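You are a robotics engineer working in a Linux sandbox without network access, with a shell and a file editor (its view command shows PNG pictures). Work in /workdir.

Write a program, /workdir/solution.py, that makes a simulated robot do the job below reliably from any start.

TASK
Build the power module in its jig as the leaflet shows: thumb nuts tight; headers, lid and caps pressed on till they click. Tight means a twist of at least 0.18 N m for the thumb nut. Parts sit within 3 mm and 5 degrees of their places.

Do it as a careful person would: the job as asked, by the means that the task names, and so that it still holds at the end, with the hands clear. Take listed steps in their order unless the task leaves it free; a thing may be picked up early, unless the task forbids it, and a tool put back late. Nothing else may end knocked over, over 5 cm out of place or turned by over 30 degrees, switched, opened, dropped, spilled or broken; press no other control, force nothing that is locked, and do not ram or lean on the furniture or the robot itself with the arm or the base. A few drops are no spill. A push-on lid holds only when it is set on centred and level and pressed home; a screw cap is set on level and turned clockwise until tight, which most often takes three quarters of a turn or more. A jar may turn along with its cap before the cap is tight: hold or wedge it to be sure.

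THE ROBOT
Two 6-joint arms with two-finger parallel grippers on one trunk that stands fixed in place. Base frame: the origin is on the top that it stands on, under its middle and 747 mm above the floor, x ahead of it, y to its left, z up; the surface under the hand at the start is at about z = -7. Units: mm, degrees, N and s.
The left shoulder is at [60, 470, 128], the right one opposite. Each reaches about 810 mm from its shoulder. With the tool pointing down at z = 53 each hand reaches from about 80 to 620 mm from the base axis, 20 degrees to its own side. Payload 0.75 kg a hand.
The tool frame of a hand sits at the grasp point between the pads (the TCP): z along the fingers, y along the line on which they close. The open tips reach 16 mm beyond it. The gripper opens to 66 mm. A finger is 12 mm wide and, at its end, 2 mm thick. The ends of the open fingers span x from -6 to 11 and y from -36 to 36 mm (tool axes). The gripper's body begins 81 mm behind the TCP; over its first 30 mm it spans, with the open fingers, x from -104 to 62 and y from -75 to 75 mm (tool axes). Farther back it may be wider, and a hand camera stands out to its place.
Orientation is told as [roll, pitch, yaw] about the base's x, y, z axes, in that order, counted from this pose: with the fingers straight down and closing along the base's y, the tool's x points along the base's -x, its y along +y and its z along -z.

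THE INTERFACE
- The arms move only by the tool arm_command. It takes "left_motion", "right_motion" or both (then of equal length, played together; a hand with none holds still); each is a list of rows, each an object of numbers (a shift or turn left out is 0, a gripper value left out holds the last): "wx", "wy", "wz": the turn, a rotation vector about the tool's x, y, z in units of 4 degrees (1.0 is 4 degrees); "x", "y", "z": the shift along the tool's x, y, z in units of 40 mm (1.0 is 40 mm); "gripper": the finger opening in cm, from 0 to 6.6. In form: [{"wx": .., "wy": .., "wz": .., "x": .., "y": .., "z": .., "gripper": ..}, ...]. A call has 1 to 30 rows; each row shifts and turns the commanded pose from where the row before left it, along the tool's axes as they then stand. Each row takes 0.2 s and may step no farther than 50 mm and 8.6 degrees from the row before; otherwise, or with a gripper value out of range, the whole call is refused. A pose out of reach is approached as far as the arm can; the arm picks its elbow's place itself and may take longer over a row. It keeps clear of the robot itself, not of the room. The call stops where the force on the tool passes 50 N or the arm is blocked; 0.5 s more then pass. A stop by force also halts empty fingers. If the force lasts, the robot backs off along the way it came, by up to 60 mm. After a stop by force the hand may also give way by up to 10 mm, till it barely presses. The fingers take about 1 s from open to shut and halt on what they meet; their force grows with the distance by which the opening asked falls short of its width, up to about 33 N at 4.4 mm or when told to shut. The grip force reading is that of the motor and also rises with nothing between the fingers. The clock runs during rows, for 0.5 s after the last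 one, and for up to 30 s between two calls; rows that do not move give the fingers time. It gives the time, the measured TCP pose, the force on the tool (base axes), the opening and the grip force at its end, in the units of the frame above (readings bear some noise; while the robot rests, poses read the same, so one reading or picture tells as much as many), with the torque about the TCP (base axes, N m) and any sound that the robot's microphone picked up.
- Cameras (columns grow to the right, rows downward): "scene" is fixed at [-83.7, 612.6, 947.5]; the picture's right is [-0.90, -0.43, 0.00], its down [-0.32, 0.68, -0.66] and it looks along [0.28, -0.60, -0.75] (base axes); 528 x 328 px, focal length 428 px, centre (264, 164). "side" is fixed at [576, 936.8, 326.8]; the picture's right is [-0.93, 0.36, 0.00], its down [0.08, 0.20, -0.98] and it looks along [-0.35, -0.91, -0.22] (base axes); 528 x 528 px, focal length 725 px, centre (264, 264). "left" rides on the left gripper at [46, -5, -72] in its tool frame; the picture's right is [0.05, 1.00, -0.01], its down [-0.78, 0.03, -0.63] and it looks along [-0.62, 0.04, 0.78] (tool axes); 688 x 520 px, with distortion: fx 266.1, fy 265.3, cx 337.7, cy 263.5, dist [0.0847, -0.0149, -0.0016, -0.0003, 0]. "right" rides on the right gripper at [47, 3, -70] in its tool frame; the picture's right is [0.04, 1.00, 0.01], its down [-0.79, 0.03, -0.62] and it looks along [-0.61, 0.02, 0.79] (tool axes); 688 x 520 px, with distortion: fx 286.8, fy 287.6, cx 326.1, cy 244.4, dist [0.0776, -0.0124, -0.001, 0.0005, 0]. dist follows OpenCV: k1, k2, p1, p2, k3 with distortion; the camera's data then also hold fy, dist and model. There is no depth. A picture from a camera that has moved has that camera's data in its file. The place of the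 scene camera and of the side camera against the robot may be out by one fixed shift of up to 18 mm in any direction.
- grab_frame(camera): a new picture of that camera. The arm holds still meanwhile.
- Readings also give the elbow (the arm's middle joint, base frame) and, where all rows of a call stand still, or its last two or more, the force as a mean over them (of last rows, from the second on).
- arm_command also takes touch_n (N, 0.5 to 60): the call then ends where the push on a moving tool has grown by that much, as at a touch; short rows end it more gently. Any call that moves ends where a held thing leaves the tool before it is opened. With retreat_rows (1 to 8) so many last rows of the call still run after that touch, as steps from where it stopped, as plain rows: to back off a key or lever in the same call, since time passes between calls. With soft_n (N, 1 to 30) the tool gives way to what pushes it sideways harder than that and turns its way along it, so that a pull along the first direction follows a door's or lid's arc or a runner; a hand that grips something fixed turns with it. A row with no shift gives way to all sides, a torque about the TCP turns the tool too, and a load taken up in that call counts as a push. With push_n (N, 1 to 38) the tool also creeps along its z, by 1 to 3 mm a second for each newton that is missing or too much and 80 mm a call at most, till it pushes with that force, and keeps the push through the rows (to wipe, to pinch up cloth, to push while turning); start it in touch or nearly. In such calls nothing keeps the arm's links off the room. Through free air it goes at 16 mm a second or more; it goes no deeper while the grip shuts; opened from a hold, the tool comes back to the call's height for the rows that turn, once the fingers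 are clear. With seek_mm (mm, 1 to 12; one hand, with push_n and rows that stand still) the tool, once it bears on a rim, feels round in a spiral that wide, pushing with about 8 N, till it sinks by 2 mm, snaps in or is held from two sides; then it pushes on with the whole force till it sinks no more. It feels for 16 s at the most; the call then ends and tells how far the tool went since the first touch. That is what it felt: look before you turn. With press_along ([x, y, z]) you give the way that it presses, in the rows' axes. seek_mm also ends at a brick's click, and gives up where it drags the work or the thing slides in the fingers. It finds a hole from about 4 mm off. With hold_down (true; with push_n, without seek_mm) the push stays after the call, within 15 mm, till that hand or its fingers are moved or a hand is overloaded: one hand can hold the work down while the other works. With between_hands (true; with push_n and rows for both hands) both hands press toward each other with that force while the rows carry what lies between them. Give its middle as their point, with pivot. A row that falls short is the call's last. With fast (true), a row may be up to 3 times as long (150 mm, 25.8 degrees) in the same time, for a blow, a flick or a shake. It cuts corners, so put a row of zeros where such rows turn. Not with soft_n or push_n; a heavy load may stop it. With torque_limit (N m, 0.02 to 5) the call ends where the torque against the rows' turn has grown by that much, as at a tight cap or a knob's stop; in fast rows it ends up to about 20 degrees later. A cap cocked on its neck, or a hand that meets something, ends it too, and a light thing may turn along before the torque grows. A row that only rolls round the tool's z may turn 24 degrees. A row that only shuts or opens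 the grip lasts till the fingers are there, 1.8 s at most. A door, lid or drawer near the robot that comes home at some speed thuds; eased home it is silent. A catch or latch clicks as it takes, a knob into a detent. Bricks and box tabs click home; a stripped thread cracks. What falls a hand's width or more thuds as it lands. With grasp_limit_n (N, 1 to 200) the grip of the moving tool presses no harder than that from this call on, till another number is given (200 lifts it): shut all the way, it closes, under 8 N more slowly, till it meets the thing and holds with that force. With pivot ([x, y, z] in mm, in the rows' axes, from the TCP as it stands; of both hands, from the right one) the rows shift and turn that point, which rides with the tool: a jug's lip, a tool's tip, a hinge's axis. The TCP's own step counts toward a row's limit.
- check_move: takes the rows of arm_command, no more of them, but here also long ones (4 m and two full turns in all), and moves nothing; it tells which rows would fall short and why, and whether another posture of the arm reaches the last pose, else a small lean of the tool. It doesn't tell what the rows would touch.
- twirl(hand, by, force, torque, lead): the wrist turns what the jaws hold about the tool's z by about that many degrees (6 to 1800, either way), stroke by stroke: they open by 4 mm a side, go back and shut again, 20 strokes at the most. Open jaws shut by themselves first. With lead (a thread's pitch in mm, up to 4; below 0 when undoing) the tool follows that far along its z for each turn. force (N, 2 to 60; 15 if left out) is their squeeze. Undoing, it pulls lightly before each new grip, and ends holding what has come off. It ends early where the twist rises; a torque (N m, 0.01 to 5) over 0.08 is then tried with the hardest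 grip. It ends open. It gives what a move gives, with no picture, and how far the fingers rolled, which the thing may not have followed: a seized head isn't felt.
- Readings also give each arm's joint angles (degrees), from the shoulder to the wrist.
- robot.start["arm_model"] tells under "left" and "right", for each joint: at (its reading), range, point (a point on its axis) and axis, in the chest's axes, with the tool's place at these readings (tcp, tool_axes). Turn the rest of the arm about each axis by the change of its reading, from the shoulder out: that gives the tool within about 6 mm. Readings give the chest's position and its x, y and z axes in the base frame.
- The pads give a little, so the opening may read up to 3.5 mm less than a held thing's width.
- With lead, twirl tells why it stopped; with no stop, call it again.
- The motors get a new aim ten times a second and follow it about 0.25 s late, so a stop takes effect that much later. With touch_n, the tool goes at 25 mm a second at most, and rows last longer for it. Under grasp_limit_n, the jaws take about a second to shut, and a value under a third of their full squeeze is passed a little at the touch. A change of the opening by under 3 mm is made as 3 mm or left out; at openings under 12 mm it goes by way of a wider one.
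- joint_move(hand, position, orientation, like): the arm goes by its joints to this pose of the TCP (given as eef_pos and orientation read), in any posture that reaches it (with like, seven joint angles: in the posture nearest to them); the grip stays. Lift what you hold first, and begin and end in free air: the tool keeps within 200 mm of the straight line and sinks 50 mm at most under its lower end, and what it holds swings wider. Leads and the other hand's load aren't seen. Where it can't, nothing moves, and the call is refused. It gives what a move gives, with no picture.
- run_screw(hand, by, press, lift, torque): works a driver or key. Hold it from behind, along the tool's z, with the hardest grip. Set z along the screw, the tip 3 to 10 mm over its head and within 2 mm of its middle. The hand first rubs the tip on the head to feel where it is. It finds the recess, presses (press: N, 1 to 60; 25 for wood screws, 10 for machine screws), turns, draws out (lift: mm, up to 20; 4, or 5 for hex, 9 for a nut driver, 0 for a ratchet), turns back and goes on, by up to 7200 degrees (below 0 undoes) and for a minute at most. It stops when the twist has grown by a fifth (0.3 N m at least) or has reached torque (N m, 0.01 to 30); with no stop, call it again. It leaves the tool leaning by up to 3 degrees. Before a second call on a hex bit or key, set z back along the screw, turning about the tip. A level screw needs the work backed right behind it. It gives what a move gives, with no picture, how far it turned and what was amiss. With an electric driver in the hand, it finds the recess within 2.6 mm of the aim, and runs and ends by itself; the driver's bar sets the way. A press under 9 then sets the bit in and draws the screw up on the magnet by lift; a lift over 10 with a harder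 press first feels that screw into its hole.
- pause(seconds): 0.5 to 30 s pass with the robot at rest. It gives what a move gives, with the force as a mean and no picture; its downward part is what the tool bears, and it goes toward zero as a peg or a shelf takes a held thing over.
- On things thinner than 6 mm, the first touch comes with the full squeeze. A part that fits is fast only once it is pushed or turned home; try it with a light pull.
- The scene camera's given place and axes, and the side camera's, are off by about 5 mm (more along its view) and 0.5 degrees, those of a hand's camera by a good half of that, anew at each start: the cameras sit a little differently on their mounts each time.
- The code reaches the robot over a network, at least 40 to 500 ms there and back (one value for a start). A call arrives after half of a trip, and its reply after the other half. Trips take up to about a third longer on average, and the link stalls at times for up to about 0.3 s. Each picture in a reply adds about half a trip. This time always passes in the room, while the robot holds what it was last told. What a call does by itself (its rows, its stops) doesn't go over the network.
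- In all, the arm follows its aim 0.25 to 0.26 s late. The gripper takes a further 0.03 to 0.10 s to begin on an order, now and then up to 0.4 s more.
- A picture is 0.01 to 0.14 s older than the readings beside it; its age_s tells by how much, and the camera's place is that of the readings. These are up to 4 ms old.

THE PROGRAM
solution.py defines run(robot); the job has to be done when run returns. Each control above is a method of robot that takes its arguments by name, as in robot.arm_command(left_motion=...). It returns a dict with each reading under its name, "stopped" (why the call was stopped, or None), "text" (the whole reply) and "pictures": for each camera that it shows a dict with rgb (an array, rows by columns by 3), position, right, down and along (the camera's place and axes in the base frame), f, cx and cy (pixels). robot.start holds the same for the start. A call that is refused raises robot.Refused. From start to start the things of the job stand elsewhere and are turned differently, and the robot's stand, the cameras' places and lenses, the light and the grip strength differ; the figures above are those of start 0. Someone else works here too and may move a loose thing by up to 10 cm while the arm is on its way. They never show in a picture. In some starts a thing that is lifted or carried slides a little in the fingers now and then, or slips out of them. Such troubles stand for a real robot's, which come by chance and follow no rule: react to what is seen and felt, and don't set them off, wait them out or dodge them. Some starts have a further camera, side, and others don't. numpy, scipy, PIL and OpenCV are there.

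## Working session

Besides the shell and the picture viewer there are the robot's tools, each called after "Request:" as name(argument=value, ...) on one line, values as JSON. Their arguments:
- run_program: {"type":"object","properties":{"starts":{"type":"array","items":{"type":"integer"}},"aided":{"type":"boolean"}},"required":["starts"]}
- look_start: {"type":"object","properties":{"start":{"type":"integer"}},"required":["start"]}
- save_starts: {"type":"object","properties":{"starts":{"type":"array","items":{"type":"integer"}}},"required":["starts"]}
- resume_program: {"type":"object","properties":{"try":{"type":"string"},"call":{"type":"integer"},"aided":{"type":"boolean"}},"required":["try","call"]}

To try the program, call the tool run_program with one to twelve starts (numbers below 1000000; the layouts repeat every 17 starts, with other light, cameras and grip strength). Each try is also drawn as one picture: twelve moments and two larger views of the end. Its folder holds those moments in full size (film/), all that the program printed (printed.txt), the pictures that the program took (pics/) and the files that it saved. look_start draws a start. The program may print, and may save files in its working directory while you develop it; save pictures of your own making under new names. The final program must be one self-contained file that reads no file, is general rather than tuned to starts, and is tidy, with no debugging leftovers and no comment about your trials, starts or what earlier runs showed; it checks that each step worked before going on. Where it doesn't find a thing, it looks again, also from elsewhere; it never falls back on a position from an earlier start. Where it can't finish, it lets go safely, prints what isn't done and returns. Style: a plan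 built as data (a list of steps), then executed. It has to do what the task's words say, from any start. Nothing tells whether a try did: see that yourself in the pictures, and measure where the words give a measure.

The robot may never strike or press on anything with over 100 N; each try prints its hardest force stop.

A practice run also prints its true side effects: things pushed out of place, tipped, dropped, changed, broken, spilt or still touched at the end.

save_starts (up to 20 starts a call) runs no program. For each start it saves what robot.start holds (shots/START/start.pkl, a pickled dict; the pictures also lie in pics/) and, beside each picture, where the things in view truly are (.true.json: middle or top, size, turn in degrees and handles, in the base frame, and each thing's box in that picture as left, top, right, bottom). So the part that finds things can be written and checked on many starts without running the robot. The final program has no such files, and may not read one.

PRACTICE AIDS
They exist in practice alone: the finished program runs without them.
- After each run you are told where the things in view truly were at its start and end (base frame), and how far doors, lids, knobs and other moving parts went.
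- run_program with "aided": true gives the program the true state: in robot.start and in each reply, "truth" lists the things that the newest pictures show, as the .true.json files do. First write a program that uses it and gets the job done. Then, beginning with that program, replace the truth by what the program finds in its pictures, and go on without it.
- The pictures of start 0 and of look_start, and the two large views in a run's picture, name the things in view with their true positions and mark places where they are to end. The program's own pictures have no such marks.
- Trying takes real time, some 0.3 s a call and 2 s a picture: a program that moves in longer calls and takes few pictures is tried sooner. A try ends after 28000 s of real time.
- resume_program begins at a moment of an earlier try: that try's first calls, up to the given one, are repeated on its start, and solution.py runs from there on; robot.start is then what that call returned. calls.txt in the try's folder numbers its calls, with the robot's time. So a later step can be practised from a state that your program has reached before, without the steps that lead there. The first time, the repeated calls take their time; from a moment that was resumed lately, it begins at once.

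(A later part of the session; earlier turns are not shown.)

View /workdir/v/m.png

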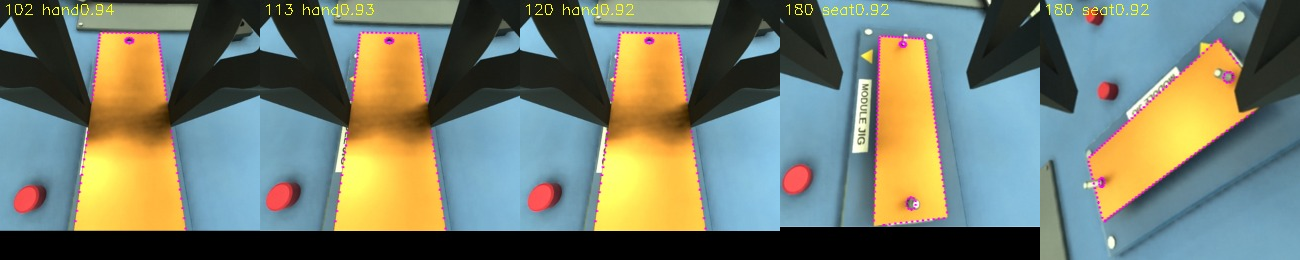

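```bash
cd /workdir; ls; wc -l src/*.py; cat src/10_geometry.py src/20_hand.py src/30_vision.py
```

```text
__pycache__
a1.py
a10.py
a11.py
a12.py
a13.py
a14.py
a15.py
a2.py
a20.py
a21.py
a3.py
a4.py
a5.py
a6.py
a7.py
a8.py
a9.py
an1.py
an10.py
an11.py
an12.py
an13.py
an14.py
an15.py
an16.py
an2.py
an3.py
an4.py
an5.py
an6.py
an7.py
an8.py
an9.py
ba.py
build.py
dev
ed.py
jig0.pkl
jig1.pkl
kin.py
lay.py
lg.sh
mont.py
off.py
par1.pkl
par2.pkl
parts.pkl
pics
poses.pkl
poses2.pkl
recal.py
runs
shots
sn.py
sol.py
solution.py
src
src_bak_0345
st.py
start0
tl.py
tr.py
v
vis0.py
  211 src/10_geometry.py
   25 src/20_hand.py
  213 src/30_vision.py
  242 src/40_arm.py
   86 src/50_models.py
  132 src/60_world.py
  122 src/70_calibration.py
  110 src/75_finding.py
  102 src/78_survey.py
  161 src/80_grasping.py
  118 src/82_looking.py
  155 src/85_handling.py
  184 src/90_steps.py
 1861 total
"""Builds the power module in its jig, as the leaflet shows.

The hand cameras first calibrate both arms against the jig. Every part is then found by its
colour, measured by fitting the edges of its model, carried to its seat and checked there.
Lengths are in mm, forces in N; a "place" is a 4 x 4 pose in the base frame.
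"""
import contextlib
import itertools
import re
from collections import namedtuple
from dataclasses import dataclass

import cv2
import numpy as np

DEG = np.pi / 180
X, Y, Z = np.eye(3)


# ---------------------------------------------------------------- geometry

def unit(v):
    return v / (np.linalg.norm(v, axis=-1, keepdims=True) + 1e-12)


def shift(offset):
    """The pose (or stack of poses) that only shifts."""
    offset = np.asarray(offset, float)
    pose = np.tile(np.eye(4), offset.shape[:-1] + (1, 1))
    pose[..., :3, 3] = offset
    return pose


def spin(axis, angle):
    """The pose (or stack of poses) that only turns about axis 'x', 'y' or 'z'."""
    i, j = {'x': (1, 2), 'y': (2, 0), 'z': (0, 1)}[axis]
    pose = np.tile(np.eye(4), np.shape(angle) + (1, 1))
    pose[..., i, i] = pose[..., j, j] = np.cos(angle)
    pose[..., j, i], pose[..., i, j] = np.sin(angle), -np.sin(angle)
    return pose


def inv(pose):
    result = pose.copy()
    result[..., :3, :3] = np.swapaxes(pose[..., :3, :3], -1, -2)
    result[..., :3, 3:] = -result[..., :3, :3] @ pose[..., :3, 3:]
    return result


def apply(pose, points):
    """Points moved by one pose, or a list of points moved by each of a stack of poses."""
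    moved = np.asarray(points, float) @ np.swapaxes(pose[..., :3, :3], -1, -2)
    return moved + (pose[:3, 3] if pose.ndim == 2 else pose[..., None, :3, 3])


def twist(vector):
    """The pose for a shift and a rotation vector."""
    pose = shift(vector[:3])
    pose[:3, :3] = cv2.Rodrigues(np.asarray(vector[3:6], float))[0]
    return pose


def untwist(pose):
    turn = pose[:3, :3]
    sine = (turn - turn.T)[[2, 0, 1], [1, 2, 0]] / 2
    angle = np.arctan2(np.linalg.norm(sine), (np.trace(turn) - 1) / 2)
    return np.r_[pose[:3, 3], unit(sine) * angle if angle < 3 else cv2.Rodrigues(turn)[0].ravel()]


def adjoint(pose):
    """Carries a small twist from a pose's own axes to those of its parent."""
    turn = pose[:3, :3]
    return np.block([[turn, np.cross(pose[:3, 3], turn.T).T], [np.zeros((3, 3)), turn]])


def angle_between(a, b):
    return np.arccos(np.clip((unit(a) * unit(b)).sum(-1), -1, 1))


def turn_onto(a, b):
    """The shortest turn that takes direction a to direction b."""
    return twist(np.r_[0, 0, 0, unit(np.cross(a, b)) * angle_between(a, b)])


def grid(*axes):
    """Every combination of the given values, one flat array for each axis."""
    return [a.ravel() for a in np.meshgrid(*[np.asarray(a, float) for a in axes], indexing='ij')]


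def around(count):
    return np.arange(count) * 2 * np.pi / count


DOWN = spin('y', np.pi)


# ---------------------------------------------------------------- shapes

Disc = namedtuple('Disc', 'diameter x y', defaults=(0, 0))
Solid = namedtuple('Solid', 'outline foot top edges', defaults=('top foot side',))
Mark = namedtuple('Mark', 'outline height facing', defaults=(1,))


def box(length, width, x=0, y=0):
    return np.array([[-1, -1], [1, -1], [1, 1], [-1, 1]]) * [length / 2, width / 2] + [x, y]


def at_height(points, z):
    return np.c_[points, np.full(len(points), float(z))]


def trace(outline, step):
    """Points along a disc or an anticlockwise polygon, with their outward normals."""
    if isinstance(outline, Disc):
        angles = around(max(10, int(np.pi * outline.diameter / min(step, 2.5))))
        normals = np.c_[np.cos(angles), np.sin(angles)]
        return outline[1:] + outline.diameter / 2 * normals, normals
    points, normals = [], []
    for a, b in zip(outline, np.roll(outline, -1, 0)):
        count = max(3, int(np.linalg.norm(b - a) / step))
        points.append(a + np.outer((np.arange(count) + .75) / (count + .5), b - a))
        normals.append(np.tile(unit(b - a)[::-1] * [1, -1], (count, 1)))
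    return np.vstack(points), np.vstack(normals)


class Hull:
    """A union of convex bodies, each given by its planes (outward normal, distance)."""

    def __init__(self, bodies):
        self.planes = np.vstack(bodies)
        self.first = np.cumsum([0] + [len(body) for body in bodies[:-1]])

    def distance(self, points):
        beyond = points @ self.planes[:, :3].T - self.planes[:, 3]
        return np.maximum.reduceat(beyond, self.first, 1).min(1)

    def hides(self, points, eye, grow=-.15):
        """Whether the hull lies between each point and the eye."""
        beyond = points @ self.planes[:, :3].T - self.planes[:, 3] - grow
        slope = (eye - points) @ self.planes[:, :3].T
        slope[abs(slope) < 1e-9] = 1e-9
        enter = np.maximum.reduceat(np.where(slope < 0, -beyond / slope, 0), self.first, 1)
        leave = np.minimum.reduceat(np.where(slope > 0, -beyond / slope, 1), self.first, 1)
        return (np.maximum(enter, 0) < np.minimum(leave, 1)).any(1)


class Shape(Hull):
    """A model made of upright prisms and flat marks, with the edges that a camera sees."""

    def __init__(self, solids, marks=(), step=3, scale=1.):
        bodies, skin, edges, rounds = [], [], [np.zeros((0, 12))], [np.zeros((0, 5))]
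        for outline, foot, top, shown in solids:
            points, normals = trace(outline, step)
            out = at_height(normals, 0)
            for name, z, facing in (('top', top, Z), ('foot', foot, -Z)):
                skin.append(at_height(points[::4], z))
                if name in shown:
                    edges.append(np.c_[at_height(points, z), np.cross(Z, out), out, 0 * out + facing])
                if 'outline' in shown:
                    edges.append(np.c_[at_height(points, z), np.cross(Z, out), np.tile(-facing[2] * out + .08 * Z, 2)])
            count = int((top - foot) / step) if 'side' in shown else 0
            heights = foot + (top - foot) * (np.arange(count) + .75) / (count + .5)
            if isinstance(outline, Disc):
                rounds += [[[outline.x, outline.y, outline.diameter / 2, z, way]] for z in heights for way in (-1, 1)]
                walls = np.c_[np.cos(around(12)), np.sin(around(12))]
                reach = walls @ outline[1:] + .485 * outline.diameter
            else:
                walls = unit(np.roll(outline, -1, 0) - outline)[:, ::-1] * [1, -1]
                reach = (walls * outline).sum(1)
                out = at_height(walls, 0)
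                edges += [np.c_[at_height(outline, z), 0 * out + Z, out, np.roll(out, 1, 0)] for z in heights]
            bodies.append(np.vstack([np.c_[at_height(walls, 0), reach], [0, 0, 1, top], [0, 0, -1, -foot]]))
        for outline, z, facing in marks:
            points, normals = trace(outline, step)
            out = at_height(normals, 0)
            edges.append(np.c_[at_height(points, z), np.cross(Z, out), 0 * out + facing * Z, 0 * out + facing * Z])
        super().__init__(bodies)
        self.edges, self.rounds, self.skin = np.vstack(edges), np.vstack(rounds), np.vstack(skin) * scale
        self.planes[:, 3] *= scale
        self.edges[:, :3] *= scale
        self.rounds[:, :4] *= scale
        self.low, self.high = self.skin.min(0), self.skin.max(0)
        self.middle = (self.low + self.high) / 2

    def seen_from(self, eye):
        """The edge points that an eye sees, and the way that the edge runs at each."""
        points, along, face, other_face = np.split(self.edges, 4, 1)
        sight = unit(eye - points)
        facing = np.maximum((sight * face).sum(1), (sight * other_face).sum(1)) > .08
        x, y, radius, z, way = self.rounds.T
        bearing = np.arctan2(eye[1] - y, eye[0] - x)
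        bearing += way * np.arccos(radius / np.maximum(radius, np.hypot(eye[0] - x, eye[1] - y)))
        limbs = np.c_[x + radius * np.cos(bearing), y + radius * np.sin(bearing), z]
        points, along = np.vstack([points[facing], limbs]), np.vstack([along[facing], 0 * limbs + Z])
        seen = (abs((unit(eye - points) * along).sum(1)) < .97) & ~self.hides(points, eye)
        return points[seen], along[seen]


@dataclass(eq=False)
class Thing:
    name: str
    shape: Hull
    place: np.ndarray

    @property
    def middle(self):
        return apply(self.place, self.shape.middle)

    def hides(self, points, eye, grow):
        local = inv(self.place)
        return self.shape.hides(apply(local, points), apply(local, eye), grow)
# ---------------------------------------------------------------- the hand's shape

# Sections of a finger in tool axes: z, least and greatest x, inner and outer y beyond half the opening.
FINGER = np.array([[15.7, -1.2, 8.5, .2, 1.9], [0, -7.5, 11.8, 1.4, 8.7], [-20, -15.5, 16.2, 3, 17.7],
                   [-40, -23.2, 22.5, 4.5, 25.5], [-50, -25, 28, 5.8, 26.7], [-72, -21, 21, 7, 30]])
TIP = np.array([3.6, 0, 15.7])


def finger_corners(depths, opening, grow=0.):
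    """Corners of both fingers' sections at the given tool z: [finger, section, corner, xyz]."""
    z, x0, x1, y0, y1 = [np.interp(depths, FINGER[::-1, 0], column[::-1]) for column in FINGER.T]
    corners = np.stack([np.c_[x, y + opening / 2, z + grow]
                        for x in (x0 - grow, x1 + grow) for y in (y0 - grow, y1 + grow)], 1)
    return np.stack([corners, corners * [1, -1, 1]])


def hand_balls(opening):
    """Balls (x, y, z, radius) in tool axes that cover the fingers, the hand and the wrist."""
    corners = finger_corners([15.7, 12, 8, 4, 0, -6, -13, -21, -30, -40, -50, -62], opening)
    fingers = np.concatenate([corners, (corners[:, :, :2] + corners[:, :, 2:]) / 2], 2).reshape(-1, 3)
    rail = [(x, y, -85, 19) for x in (-11, 11) for y in range(-64, 65, 16)]
    camera = [(52, y, -80, 14) for y in (-5, 5)]
    bracket = [(x, y, z, 19) for x, z in ((-97, -111), (-78, -121), (-55, -124), (-30, -105)) for y in (-11, 11)]
    wrist = [(0, 0, z, 42) for z in (-130, -165, -200)]
    return np.vstack([np.c_[fingers, np.clip(-fingers[:, 2] / 15, 0, 4)], rail, camera, bracket, wrist])
# ---------------------------------------------------------------- pictures and model fitting

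class Picture:
    """A hand camera's picture, with the arm's state when it was taken."""

    def __init__(self, raw, arm):
        self.rgb = cv2.GaussianBlur(np.ascontiguousarray(raw['rgb'], np.uint8), (0, 0), .6)
        self.lens = np.array([[raw['f'], 0, raw['cx']], [0, raw.get('fy', raw['f']), raw['cy']], [0, 0, 1]])
        self.distortion = np.array(raw.get('dist', np.zeros(5)), float)
        self.arm, self.opening = arm, arm.opening
        self.joints = (arm.joints + arm.joints_read_at(camera_pose(raw) @ inv(arm.mount))) / 2
        self.blind = self.finger_mask(.7 if arm.calibrated else 7)
        self.masks = {}

    @property
    def camera(self):
        return self.arm.tool_at(self.joints) @ self.arm.eye

    def project(self, points):
        """Pixels of points that are given in the camera's axes."""
        k1, k2, p1, p2 = self.distortion[:4]
        x, y = np.moveaxis(points[..., :2] / np.maximum(points[..., 2:], 1e-3), -1, 0)
        r = np.minimum(x * x + y * y, 4)
        bulge = 1 + k1 * r + k2 * r * r
        bent = np.stack([x * bulge + 2 * p1 * x * y + p2 * (r + 2 * x * x),
                         y * bulge + 2 * p2 * x * y + p1 * (r + 2 * y * y)], -1)
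        return bent * self.lens.diagonal()[:2] + self.lens[:2, 2]

    def on_level(self, pixels, z):
        """Where the rays through these pixels come down to height z; nan where they don't."""
        pixels = np.asarray(pixels, float).reshape(-1, 1, 2)
        flat = cv2.undistortPointsIter(pixels, self.lens, self.distortion, None, None, (3, 20, 1e-6))
        camera = self.camera
        rays = unit(at_height(flat[:, 0], 1)) @ camera[:3, :3].T
        return camera[:3, 3] + rays * (z - camera[2, 3]) / np.where(rays[:, 2:] < -.1, rays[:, 2:], np.nan)

    def finger_mask(self, grow):
        mask = np.pad(np.zeros(np.subtract(self.rgb.shape[:2], 6), np.uint8), 3, constant_values=1)
        corners = finger_corners([15.7, 8, 0, -10, -20, -30, -40, -50, -72], self.opening, grow)
        for finger in self.project(apply(inv(self.arm.eye), corners)):
            for pair in zip(finger, finger[1:]):
                cv2.fillConvexPoly(mask, cv2.convexHull(np.rint(np.vstack(pair)).astype(np.int32)), 1)
        return mask

    def is_blind(self, pixels):
        rows, columns = self.blind.shape
        column, row = np.moveaxis(np.rint(np.clip(pixels, 0, [columns - 1, rows - 1])).astype(int), -1, 0)
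        return self.blind[row, column] > 0

    def colours_at(self, points):
        """The colours at a sheet of points in the base frame; nan where they are out of sight."""
        pixels = self.project(apply(inv(self.camera), points))
        colours = cv2.remap(self.rgb, pixels.astype(np.float32), None, cv2.INTER_LINEAR).astype(np.float32)
        colours[self.is_blind(pixels)] = np.nan
        return colours

    def mask(self, colour):
        """The pixels that are 'warm', 'green', or more 'blue' or 'white' than their surroundings."""
        if colour not in self.masks:
            red, green, blue = cv2.split(self.rgb / np.float32(self.arm.grey))
            if colour == 'warm':
                mask = (red > 1.45 * np.minimum(blue, green) + .05) & (red > .8 * green) & (red > blue)
            elif colour == 'green':
                mask = green > 1.35 * np.maximum(red, blue) + .05
            elif colour == 'blue':
                mask = (blue - red > 1.2 * local_median(blue - red) + .05) & (blue > 1.7 * red + .1) & (blue > 1.25 * green)
            else:
                brightest = np.maximum(np.maximum(red, blue), green)
                level = np.minimum(red, blue)
                mask = (level > np.clip(1.3 * local_median(level), .85, 1.4)) & (level > .7 * brightest)
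            self.masks[colour] = np.packbits(mask & (self.blind == 0), 1)
        return np.unpackbits(self.masks[colour], 1, self.blind.shape[1])

    def edge_field(self, pixels, margin, blur):
        """Round these pixels, the direction of the edge as a doubled angle; near zero where it is plain."""
        (left, top), (right, bottom) = np.maximum([pixels.min(0) - margin, pixels.max(0) + margin], 0).astype(int)
        window = np.s_[top:bottom, left:right]
        gx, gy = [cv2.Sobel(self.rgb[window], cv2.CV_32F, a, 1 - a, scale=1 / 8) for a in (1, 0)]
        a, b = [cv2.transform(product, np.ones((1, 3), np.float32)) for product in (gx * gx - gy * gy, 2 * gx * gy)]
        strength = (self.blind[window] == 0) / (cv2.magnitude(a, b) + 60)
        directions = np.zeros(self.blind.shape + (2,), np.float32)
        directions[window] = cv2.GaussianBlur(np.dstack([a * strength, b * strength]), (0, 0), blur)
        return directions

    def nearest_edges(self, pixels, normals, radius):
        """How far along each normal the likeliest edge lies, and how distinct it is (0 to 1)."""
        steps = np.arange(-radius - 1, radius + 1.01, .5)
        lines = pixels[:, None] + steps[:, None] * normals[:, None]
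        aside = normals[:, None, ::-1] * [1, -1]
        profile = sum(cv2.remap(self.rgb, np.float32(lines + k * aside), None, cv2.INTER_CUBIC) / 3
                      for k in (-1, 0, 1))
        slope = np.linalg.norm(profile[:, 3:] - profile[:, :-3], axis=2) / 1.5
        before, peak, after, steps = slope[:, :-2], slope[:, 1:-1], slope[:, 2:], steps[2:-3] + .25
        usable = (peak >= before) & (peak > after) & (peak > 2.5) & ~self.is_blind(lines[:, 2:-3])
        merit = usable * np.sqrt(peak) * np.exp(-.5 * (steps / (.6 * radius)) ** 2)
        best = np.arange(len(pixels)), merit.argmax(1)
        before, peak, after = before[best], peak[best], after[best]
        between = np.clip(.25 * (before - after) / np.minimum(before - 2 * peak + after, -1e-6), -.5, .5)
        return steps[best[1]] + between, usable[best] * peak ** 2 / (peak ** 2 + 40)


View = namedtuple('View', 'picture camera slack', defaults=(.01,))
Fit = namedtuple('Fit', 'place score count information')


def local_median(level):
    coarse = cv2.medianBlur(np.uint8(np.clip(level[::4, ::4] * 100, 0, 255)), 25)
    return cv2.resize(coarse, level.shape[::-1]) / np.float32(100)


def hue_of(rgb):
    """Degrees from -60 (magenta) over 0 (red) and 120 (green) to 300."""
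    return (cv2.cvtColor(np.float32(rgb).reshape(1, 1, 3), cv2.COLOR_RGB2HSV)[0, 0, 0] + 60) % 360 - 60


def sheet(place, length, width, step):
    """A sheet of points round a place's origin, in rows as seen from its upper side."""
    x, y = np.meshgrid(np.arange(-length / 2, length / 2, step), np.arange(width / 2, -width / 2, -step))
    return apply(place, np.dstack([x, y, 0 * x]))


def camera_pose(raw):
    left, _, right = np.linalg.svd(np.array([raw['right'], raw['down'], raw['along']]).T)
    pose = shift(raw['position'])
    pose[:3, :3] = left @ right
    return pose


def visible_edges(view, shape, place, others=()):
    """The model's edge points that a view shows, with their pixels and their normals in the picture."""
    eye, to_camera = view.camera[:3, 3], inv(view.camera)
    points, along = shape.seen_from(apply(inv(place), eye))
    points, along = apply(place, points), along @ place[:3, :3].T
    pixels = view.picture.project(apply(to_camera, points))
    runs = unit(view.picture.project(apply(to_camera, points + .1 * along)) - pixels)
    seen = ~view.picture.is_blind(pixels) & (apply(to_camera, points)[:, 2] > 10)
    for other in others:
        if seen.any():
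            seen[seen] = ~other.hides(points[seen] + 1.5 * unit(eye - points[seen]), eye, .3)
    return points[seen], pixels[seen], runs[seen, ::-1] * [1, -1]


def best_slide(edge_field, pixels, normals, reach):
    """The shift in the picture that lays the model's edges best on the edges there, and how well."""
    steps = np.arange(-reach, reach + 1, max(1, reach // 8))
    slides = np.c_[tuple(grid(steps, steps))].astype(int)
    rows, columns = edge_field.shape[:2]
    at = np.clip(np.rint(pixels).astype(int) + slides[:, None], 0, [columns - 1, rows - 1])
    doubled = np.c_[normals[:, 0] ** 2 - normals[:, 1] ** 2, 2 * normals.prod(1)]
    agreement = edge_field.reshape(-1, 2).take(at @ [1, columns], 0).reshape(len(slides), -1) @ doubled.ravel()
    return slides[agreement.argmax()], agreement.max() / (len(pixels) + 10)


def fit(shape, start, views, spread, radii=(4, 3, 2, 2), others=(), slide=0):
    """Moves a model from its start place until its edges lie on those in the views.

    spread tells how far the start may be out: mm along, and degrees about, the frame's axes.
    Each view may besides be out by its own slack. With slide, each picture is first searched
    that many pixels around.
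    """
    centre = apply(start, shape.middle)
    prior = np.diag((np.array(spread) * [1, 1, 1, DEG, DEG, DEG]) ** -2.)
    place, total, slacks = start, np.zeros(6), np.zeros((len(views), 3))
    for radius in radii:
        matches = {}
        for index, view in enumerate(views):
            points, pixels, normals = visible_edges(view, shape, shift(slacks[index]) @ place, others)
            if len(points) < 10:
                continue
            jump = np.zeros(2)
            if slide:
                jump = best_slide(view.picture.edge_field(pixels, slide + 6, max(1, slide / 12)), pixels, normals, slide)[0]
            offset, weight = view.picture.nearest_edges(pixels + jump, normals, radius)
            nudged = view.picture.project(apply(inv(view.camera), points + .01 * np.eye(3)[:, None]))
            slope = 100 * ((nudged - pixels) * normals).sum(2).T
            slope = np.c_[slope, np.cross(points - centre - total[:3], slope)]
            matches[index] = [slope, offset + normals @ jump + slope[:, :3] @ slacks[index], weight, offset]
        if not matches:
            return Fit(start, 0., 0, prior * 0)
        for _ in range(4):
            information, pull, coupled = prior * 0, -prior @ total, {}
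            for index, (slope, offset, weight, error) in matches.items():
                weighted = slope.T * (4 * weight / (1 + (error / (.3 * radius)) ** 2) ** 2)
                block, drive = weighted @ slope, weighted @ offset
                give = np.linalg.inv(block[:3, :3] + np.eye(3) / views[index].slack ** 2)
                information = information + block - block[:, :3] @ give @ block[:3]
                pull += drive - block[:, :3] @ give @ drive[:3]
                coupled[index] = give, block, drive
            step = np.linalg.solve(information + prior, pull)
            for index, (give, block, drive) in coupled.items():
                slacks[index] = give @ (drive[:3] - block[:3] @ step)
                slope, offset = matches[index][:2]
                matches[index][3] = offset - slope @ step - slope[:, :3] @ slacks[index]
        pivot = shift(centre + total[:3])
        place, total, slide = pivot @ twist(step) @ inv(pivot) @ place, total + step, 0
    weight, error = [np.concatenate([match[k] for match in matches.values()]) for k in (2, 3)]
    return Fit(place, (weight / (1 + (error / .8) ** 4)).mean(), len(weight), information)


def sweep(shape, guesses, view, edge_field, reach, keep=3):
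    """The few guesses that fit a view best, each shifted on its level to where it does."""
    ranked = []
    for place in guesses:
        points, pixels, normals = visible_edges(view, shape, place)
        if len(points) > 15:
            thin = slice(None, None, 1 + len(points) // 120)
            jump, agreement = best_slide(edge_field, pixels[thin], normals[thin], reach)
            ranked.append((agreement, place, points.mean(0), jump))
    best = []
    for _, place, middle, jump in sorted(ranked, key=lambda entry: -entry[0])[:keep]:
        pixel = view.picture.project(apply(inv(view.camera), middle))
        best.append(shift(np.nan_to_num(view.picture.on_level(pixel + jump, middle[2])[0] - middle)) @ place)
    return best
```

```bash
cd /workdir; cat src/40_arm.py src/50_models.py
```

```text
# ---------------------------------------------------------------- the arms

UPPER_ARM, FOREARM, HAND = np.array([59.55, 0, 300]), 300., 199.75
LIMITS = np.array([[-120, -95, 24, -160, 14, -170], [120, 66, 165, 160, 121, 170]]) * DEG
COMPLIANCE = np.array([1, .25, .3, .45, .35, 3]) * DEG / 1000      # radians for each N mm at a joint
SAG = np.array([0, .16, .25, .35, .27, 0]) * DEG / 1000            # the same for the arm's own weight
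DEAD_BAND = np.array([.27, .12, .5, .15, .15, .38]) * DEG          # how far friction lets a joint trail
DEAD_BAND_PER_LOAD = np.array([0, .085, 0, 0, 0, 0]) * DEG / 1000
STILL = {'x': 0.}


class Trouble(Exception):
    """Something didn't go as planned; the step may be tried anew."""


class GiveUp(Exception):
    """The job can't be finished."""


def links(joints):
    """The six joints' frames and then the tool's, from the shoulder; joints may be a stack."""
    frames, frame = [], np.eye(4)
    for axis, angle, link in zip('zyyzyz', np.moveaxis(joints, -1, 0),
                                 (0 * Z, UPPER_ARM, FOREARM * Z, 0 * Z, HAND * Z, 0 * Z)):
        frames.append(frame @ spin(axis, angle))
        frame = frames[-1] @ shift(link)
    return frames + [frame]


def joints_for(tool):
    """The joint angles for a tool pose, or a stack of them, from the shoulder; nan if out of reach."""
    x, y, z = np.moveaxis(tool[..., :3, 3] - HAND * tool[..., :3, 2], -1, 0)
    upper, crank = np.linalg.norm(UPPER_ARM), np.arctan2(UPPER_ARM[0], UPPER_ARM[2])
    cosine = (x * x + y * y + z * z - upper ** 2 - FOREARM ** 2) / (2 * upper * FOREARM)
    bend = np.arccos(np.where(abs(cosine) <= 1, cosine, np.nan))
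    waist = np.arctan2(y, x)
    lean = np.arctan2(np.hypot(x, y), z) - np.arctan2(FOREARM * np.sin(bend), upper + FOREARM * cosine)
    wrist = spin('y', -lean - bend) @ spin('z', -waist) @ tool
    return np.stack([waist, lean - crank, bend + crank, np.arctan2(wrist[..., 1, 2], wrist[..., 0, 2]),
                     np.arccos(np.clip(wrist[..., 2, 2], -1, 1)), np.arctan2(wrist[..., 2, 1], -wrist[..., 2, 0])], -1)


def joint_axes(frames):
    return np.array([frame[:3, k] for frame, k in zip(frames, (2, 1, 1, 2, 1, 2))])


def torques(frames, point, force):
    """What a force at a point of the hand asks of each joint."""
    levers = point - np.array([frame[:3, 3] for frame in frames[:6]])
    return (np.cross(levers, force) * joint_axes(frames)).sum(1)


def weight_torques(frames, payload):
    shoulder, elbow, wrist, tool = [frames[k][:3, 3] for k in (1, 2, 4, 6)]
    weights = [(1, 7.8, .32 * shoulder + .68 * elbow), (2, 7.2, .37 * elbow + .63 * wrist),
               (4, 9.4, .51 * wrist + .49 * tool), (4, payload, tool)]
    return sum(torques(frames, point, -weight * Z) * (np.arange(6) <= last) for last, weight, point in weights)


def spare_travel(joints):
    """The least distance of any joint from its limits, in degrees; negative beyond them."""
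    return np.nan_to_num(np.minimum(joints - LIMITS[0], LIMITS[1] - joints).min(-1) / DEG, nan=-99)


class Arm:
    """One arm: its readings, its calibration, and motion that allows for sag and friction."""

    clicks = 0      # how many it has heard

    def __init__(self, robot, side):
        self.robot, self.side = robot, side
        self.sign = 1 if side == 'left' else -1
        self.shoulder = shift(np.add(robot.start['chest position'], [60, 470 * self.sign, 0]))
        self.errors = np.zeros(18)          # twist of the base, offsets of the joints, twist of the camera
        self.calibrated = False
        self.grey = (120, 120, 105)         # how the camera shows the trays
        self.payload = 0.
        self.trail = np.zeros((3, 6))       # what each joint has lately trailed beyond the model, by direction
        self.note(robot.start)
        self.aim = self.reading
        self.mounts = []
        self.photograph()

    def note(self, reply):
        roll, pitch, yaw = np.array(reply[self.side + '_orientation']) * DEG
        self.reading = shift(reply[self.side + '_eef_pos']) @ spin('z', yaw) @ spin('y', pitch) @ spin('x', roll) @ DOWN
        self.joints = self.joints_read_at(self.reading)
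        self.opening = reply[self.side + '_grip_width']
        self.reply = reply

    def photograph(self):
        raw = self.robot.grab_frame(camera=self.side)['pictures'][self.side]
        if not self.calibrated:
            self.mounts.append(untwist(inv(self.reading) @ camera_pose(raw)))
            self.mount = twist(np.mean(self.mounts, 0))
        return Picture(raw, self)

    @property
    def base(self):
        return self.shoulder @ twist(self.errors[:6])

    @property
    def eye(self):
        """The camera's true pose in tool axes."""
        return self.mount @ twist(self.errors[12:])

    @property
    def tool(self):
        return self.tool_at(self.joints)

    def joints_read_at(self, reading):
        return joints_for(inv(self.shoulder) @ reading)

    def frames_at(self, joints):
        return [self.base @ frame for frame in links(joints + self.errors[6:12])]

    def tool_at(self, joints):
        return self.base @ links(joints + self.errors[6:12])[-1]

    def solve(self, tool):
        """The joint readings at which the tool truly has this pose."""
        return joints_for(inv(self.base) @ tool) - self.errors[6:12]

    def aim_for(self, joints, way=0):
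        """The joint angles to ask for, past these by what the joints will sag and trail when they come this way."""
        load = weight_torques(links(joints), self.payload)
        return joints - SAG * load + way * (DEAD_BAND + DEAD_BAND_PER_LOAD * abs(load)) + self.trail[way, range(6)]

    def call(self, control, **arguments):
        """Works one of the robot's controls; a stop raises Trouble."""
        self.note(getattr(self.robot, control)(**arguments))
        self.clicks += bool(re.search(r'heard:.*(snap|click)', self.reply['text']))
        if self.reply['stopped']:
            self.aim = self.shoulder @ links(self.aim_for(self.joints))[-1]
            raise Trouble(f'the {self.side} arm stopped: {self.reply["stopped"]}')

    def command(self, rows, **options):
        for first in range(0, len(rows), 30):
            self.call('arm_command', **{self.side + '_motion': rows[first:first + 30]}, **options)

    def send(self, aims, rest=1):
        """Asks for these joint angles one after the other, then rests for so many rows."""
        rows = []
        if np.isnan(aims).any():
            raise Trouble(f'a pose is out of the {self.side} arm\'s reach')
        for aim in self.shoulder @ links(np.array(aims))[-1]:
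            step = untwist(inv(self.aim) @ aim)
            count = int(max(np.linalg.norm(step[:3]) / 49, np.linalg.norm(step[3:]) / (8.5 * DEG))) + 1
            for k in range(count):
                row = untwist(inv(twist(step * k / count)) @ twist(step * (k + 1) / count))
                rows.append(dict(zip(('x', 'y', 'z', 'wx', 'wy', 'wz'), map(float, row / np.repeat([40, 4 * DEG], 3)))))
            self.aim = aim
        self.command(rows + [STILL] * rest)

    def follow(self, path, rest=1):
        """Moves through these joint angles."""
        aims, reached, way = [], self.joints, np.zeros(6, int)
        for joints in path:
            moving = abs(joints - reached) > np.array([.03, .05, .08, .1, .12, .15]) * DEG
            way = np.where(moving, np.where(joints > reached, 1, -1), way)
            reached = np.where(moving, joints, reached)
            aims.append(self.aim_for(joints, way))
        self.send(aims, rest)

    def line(self, *tools, step=10., rest=1):
        """Moves the tool in straight lines through these true poses, by so many mm a row."""
        path, here = [], self.tool
        for tool in tools:
            move = untwist(inv(here) @ tool)
            count = int(max(np.linalg.norm(move[:3]) / step, np.linalg.norm(move[3:]) / (5 * DEG))) + 1
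            path += [here @ twist(move * (k + 1) / count) for k in range(count)]
            here = tool
        self.follow(self.solve(np.array(path)), rest)

    def jump(self, aim):
        """Asks for joint angles near by as one joint move, which is truer than rows and ends any drift between them."""
        if np.isnan(aim).any():
            raise Trouble(f'a pose is out of the {self.side} arm\'s reach')
        pose = self.shoulder @ links(aim)[-1]
        turn = pose @ DOWN
        angles = np.arctan2(turn[2, 1], turn[2, 2]), -np.arcsin(turn[2, 0]), np.arctan2(turn[1, 0], turn[0, 0])
        as_read = np.insert(aim * np.where([1, 0, 0, 1, 0, 1], -self.sign, 1), 2, 0)
        try:
            self.call('joint_move', hand=self.side, position=pose[:3, 3].tolist(),
                      orientation=np.degrees(angles).tolist(), like=np.degrees(as_read).tolist())
            self.aim = pose
        except self.robot.Refused:
            self.send([aim])

    def relax(self):
        """Stays in place and stops pushing."""
        self.jump(self.aim_for(self.joints))

    def come_down(self, tool, point, tolerance, tries=4):
        """Lowers the tool onto a pose in free air, anew if need be, until a point of it lands within tolerance.

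        Every joint comes from the same side each time, so that its friction is alike and can be learnt.
        """
        goal = self.solve(tool)
        back = self.solve(shift(9 * Z) @ tool) - goal
        way = np.where(back * [0, 1, 1, 1, 1, 0] < 0, 1, -1)
        back = -way * np.maximum(abs(back), np.array([.3, .3, .5, .4, .4, .6]) * DEG)
        for attempt in range(tries):
            self.jump(self.aim_for(goal + back, np.where(goal + back > self.joints, 1, -1)))
            self.jump(self.aim_for(goal, way))
            miss = apply(self.tool, point) - apply(tool, point)
            print('    down', robot_n(), miss, (self.joints - goal) / DEG)  #D
            if attempt and miss[2] > 2:
                break
            self.trail[way, range(6)] += (.5 if attempt else .7) * np.clip(goal - self.joints, -.4 * DEG, .4 * DEG)
            self.trail = np.clip(self.trail, -.6 * DEG, .6 * DEG)
            if np.linalg.norm(miss * [1, 1, .6]) < tolerance * (1 + attempt / 6):
                break

    def nudge(self, offset, force=0.):
        """Shifts the aim by an offset, and beyond that by what it takes to press down this much harder."""
        frames = self.frames_at(self.joints)
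        change = self.solve(shift(offset) @ frames[6]) - self.joints
        self.jump(self.joints_read_at(self.aim) + change + COMPLIANCE * torques(frames, apply(frames[6], TIP), -force * Z))

    def roll(self, angle, step, **options):
        """Turns the hand clockwise about its own axis, by so many degrees a row."""
        count = int(np.ceil(abs(angle) / step))
        self.aim = self.aim @ spin('z', angle * DEG)
        self.command([{'wz': angle / count / 4}] * count, **options)

    @property
    def twist_felt(self):
        """The torque against a clockwise turn of the hand, in N m."""
        return -self.reading[:3, 2] @ self.reply[self.side + '_moment']

    @property
    def force_felt(self):
        return np.linalg.norm(self.reply[self.side + '_wrist_force'])

    def wiggle(self):
        """Rocks the wrist a little to all sides, so that a held part slips off the ledge that it bears on."""
        aim, star = self.joints_read_at(self.aim), np.repeat(3 * around(7), 2)
        self.send([*(aim + .85 * DEG * np.c_[0 * star, 0 * star, 0 * star, np.cos(star), np.sin(star), np.sin(2 * star)]), aim])

    def grip(self, opening, **options):
        self.command([{'gripper': float(np.clip(opening, 0, 66)) / 10}], **options)
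# ---------------------------------------------------------------- models, at nominal size

BOTH, THREE = (-1, 1), (-1, 0, 1)
BED = 24.5          # height of the jig's block over the bench
STUD_X, PITCH = 72, 34.5
TOP_VIEW = (100, 45, 2.5)   # where the leaflet shows the module from above


def corner_screws(diameter, x, y, z):
    return [Solid(Disc(diameter, a * x, b * y), 0, z, 'top') for a in BOTH for b in BOTH]


def stud_holes(z):
    return [Mark(Disc(7.15, k * STUD_X), z) for k in BOTH]


# name: solids, flat marks, spacing of the edge points
MODELS = {
    'jig': ([Solid(box(219, 98), 0, 10, ''), Solid(box(166.4, 34.3), 10, BED, 'top')]
            + [Solid(Disc(6, k * STUD_X), BED, BED + 18.5, 'side') for k in BOTH] + corner_screws(8.5, 100, 40, 11.35),
            [Mark(box(70.2, 13.2, 0, -40), 10.1), Mark(np.array([[-75.3, -33.8], [-65, -47.2], [-54.7, -33.8]]), 10.1)], 3),
    'left tray': ([Solid(box(208, 267.8), 0, 5.3, 'top')]
                  + [Solid(box(7, 241, k * 36, 4.4), 5.3, 12.8, 'top foot') for k in BOTH]
                  + corner_screws(5.3, 98.2, 128.3, 7.1), [], 6),
    'right tray': ([Solid(box(208, 247.4), 0, 5.6, 'top')]
                   + [Solid(box(27.9, 17.9, k * 60.1, 29.9), 5.6, 11.5, 'top') for k in THREE]
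                   + [Solid(Disc(5, k * 35, 90), 5.6, 13.6, '') for k in BOTH] + corner_screws(5.6, 98.2, 118.05, 7.5),
                   [Mark(box(59.8, 10.5, 0, -117.8), 5.6)], 4),
    'leaflet': ([Solid(box(420, 297, 0, 148.5), -200, 0, 'top')], [], 6),
    'room for the leaflet': ([Solid(box(560, 315, 0, 150), -200, 0)], [], 30),
    'wall': ([Solid(box(1800, 100, 0, 460), 0, 900)], [], 100),
    'trunk': ([Solid(Disc(112), -20, 45), Solid(box(80, 80), 45, 105), Solid(box(150, 64, -48), 105, 700)], [], 30),
    'arm base': ([Solid(box(260, 210, -28), -150, -104), Solid(Disc(140), -104, 35)], [], 30),
    'plate': ([Solid(box(164, 53.8), 0, 4, 'top side')], stud_holes(4), 4),
    'housing': ([Solid(box(106, 54), 0, 16, 'top side'), Solid(box(164, 40), 0, 6, 'top side')],
                stud_holes(6) + [Mark(box(32.2, 36.2, k * PITCH, 6.5), 16) for k in THREE]
                + [Mark(box(19, 9, k * PITCH, -20.4), 16) for k in THREE], 4),
    'nut': ([Solid(Disc(14.9), 0, 22.5, 'side foot'), Solid(Disc(26.9), 23.3, 34), Solid(Disc(24), 22.5, 35.1, 'top foot')],
            [Mark(Disc(6.3), 0, -1), Mark(Disc(6.3), 35.1)], 2),
    'substrate': ([Solid(box(30.9, 34.9), 0, 2.2, 'outline'), Solid(Disc(11.8, 0, 8), 2, 34, 'side foot'),
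                   Solid(Disc(9, 0, 8), 34, 36.7, 'top')], [Mark(box(9, 9, k * 7, -6), 2.4) for k in BOTH], 2),
    'header': ([Solid(box(18.1, 7.9), 1.6, 26.1), Solid(box(16.6, 6), 0, 1.6, 'foot')], [], 1.5),
    'lid': ([Solid(box(111.8, 41.3), 8, 15, 'top side'), Solid(box(100, 33), 0, 8, '')],
            [Mark(Disc(14.8, k * PITCH, 8.2), 15) for k in THREE] + [Mark(box(70.1, 13.1, 0, -11), 15.4)], 3),
    'cap': ([Solid(Disc(18.9), 0, 12.9), Solid(Disc(16.1), 12.9, 14.5, 'top')], [Mark(Disc(12.5), 0, -1)], 2),
}


def model(name, scale=1.):
    return Shape(*MODELS[name], scale)


# A kind of part: its model, its colour and range of hues, how many there are, how often it matches
# itself in a turn about its upright, and the ways in which it can rest on the bench.
Kind = namedtuple('Kind', 'model colour hues count symmetry rests')
UPRIGHT, LYING, ON_EDGE, ON_HEAD = np.eye(4), spin('x', 90 * DEG), spin('y', -90 * DEG), spin('x', np.pi)
TIPPED = [spin('x', 120 * DEG), spin('x', -97 * DEG), spin('y', 107 * DEG), spin('y', -107 * DEG)]
ANY_HUE = (-60, 300)
KINDS = {
    'plate': Kind('plate', 'warm', (0, 50), 1, 2, [UPRIGHT]),
    'housing': Kind('housing', 'white', ANY_HUE, 1, 1, [UPRIGHT]),
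    'nut': Kind('nut', 'warm', (24, 64), 2, 12, [ON_EDGE, UPRIGHT, ON_HEAD]),
    'substrate': Kind('substrate', 'warm', (-10, 52), 3, 1, [UPRIGHT] + TIPPED),
    'blue header': Kind('header', 'blue', ANY_HUE, 1, 2, [LYING, UPRIGHT, ON_EDGE]),
    'green header': Kind('header', 'green', ANY_HUE, 1, 2, [LYING, UPRIGHT, ON_EDGE]),
    'yellow header': Kind('header', 'warm', (32, 75), 1, 2, [LYING, UPRIGHT, ON_EDGE]),
    'lid': Kind('lid', 'white', ANY_HUE, 1, 1, [UPRIGHT]),
    'cap': Kind('cap', 'warm', (-40, 26), 3, 12, [UPRIGHT, ON_EDGE, ON_HEAD]),
}


@dataclass(eq=False)
class Part(Thing):
    score: float = 0.           # how well it fitted the pictures
    seated: bool = False
    ends_known: bool = False    # true once it is sure which end is its top
    failures: int = 0           # how often it could not be brought to its seat

    @property
    def kind(self):
        return KINDS[self.name]

    @property
    def flipped(self):
        """Its place with the ends changed."""
        return self.place @ shift(self.shape.high * Z) @ ON_HEAD
```

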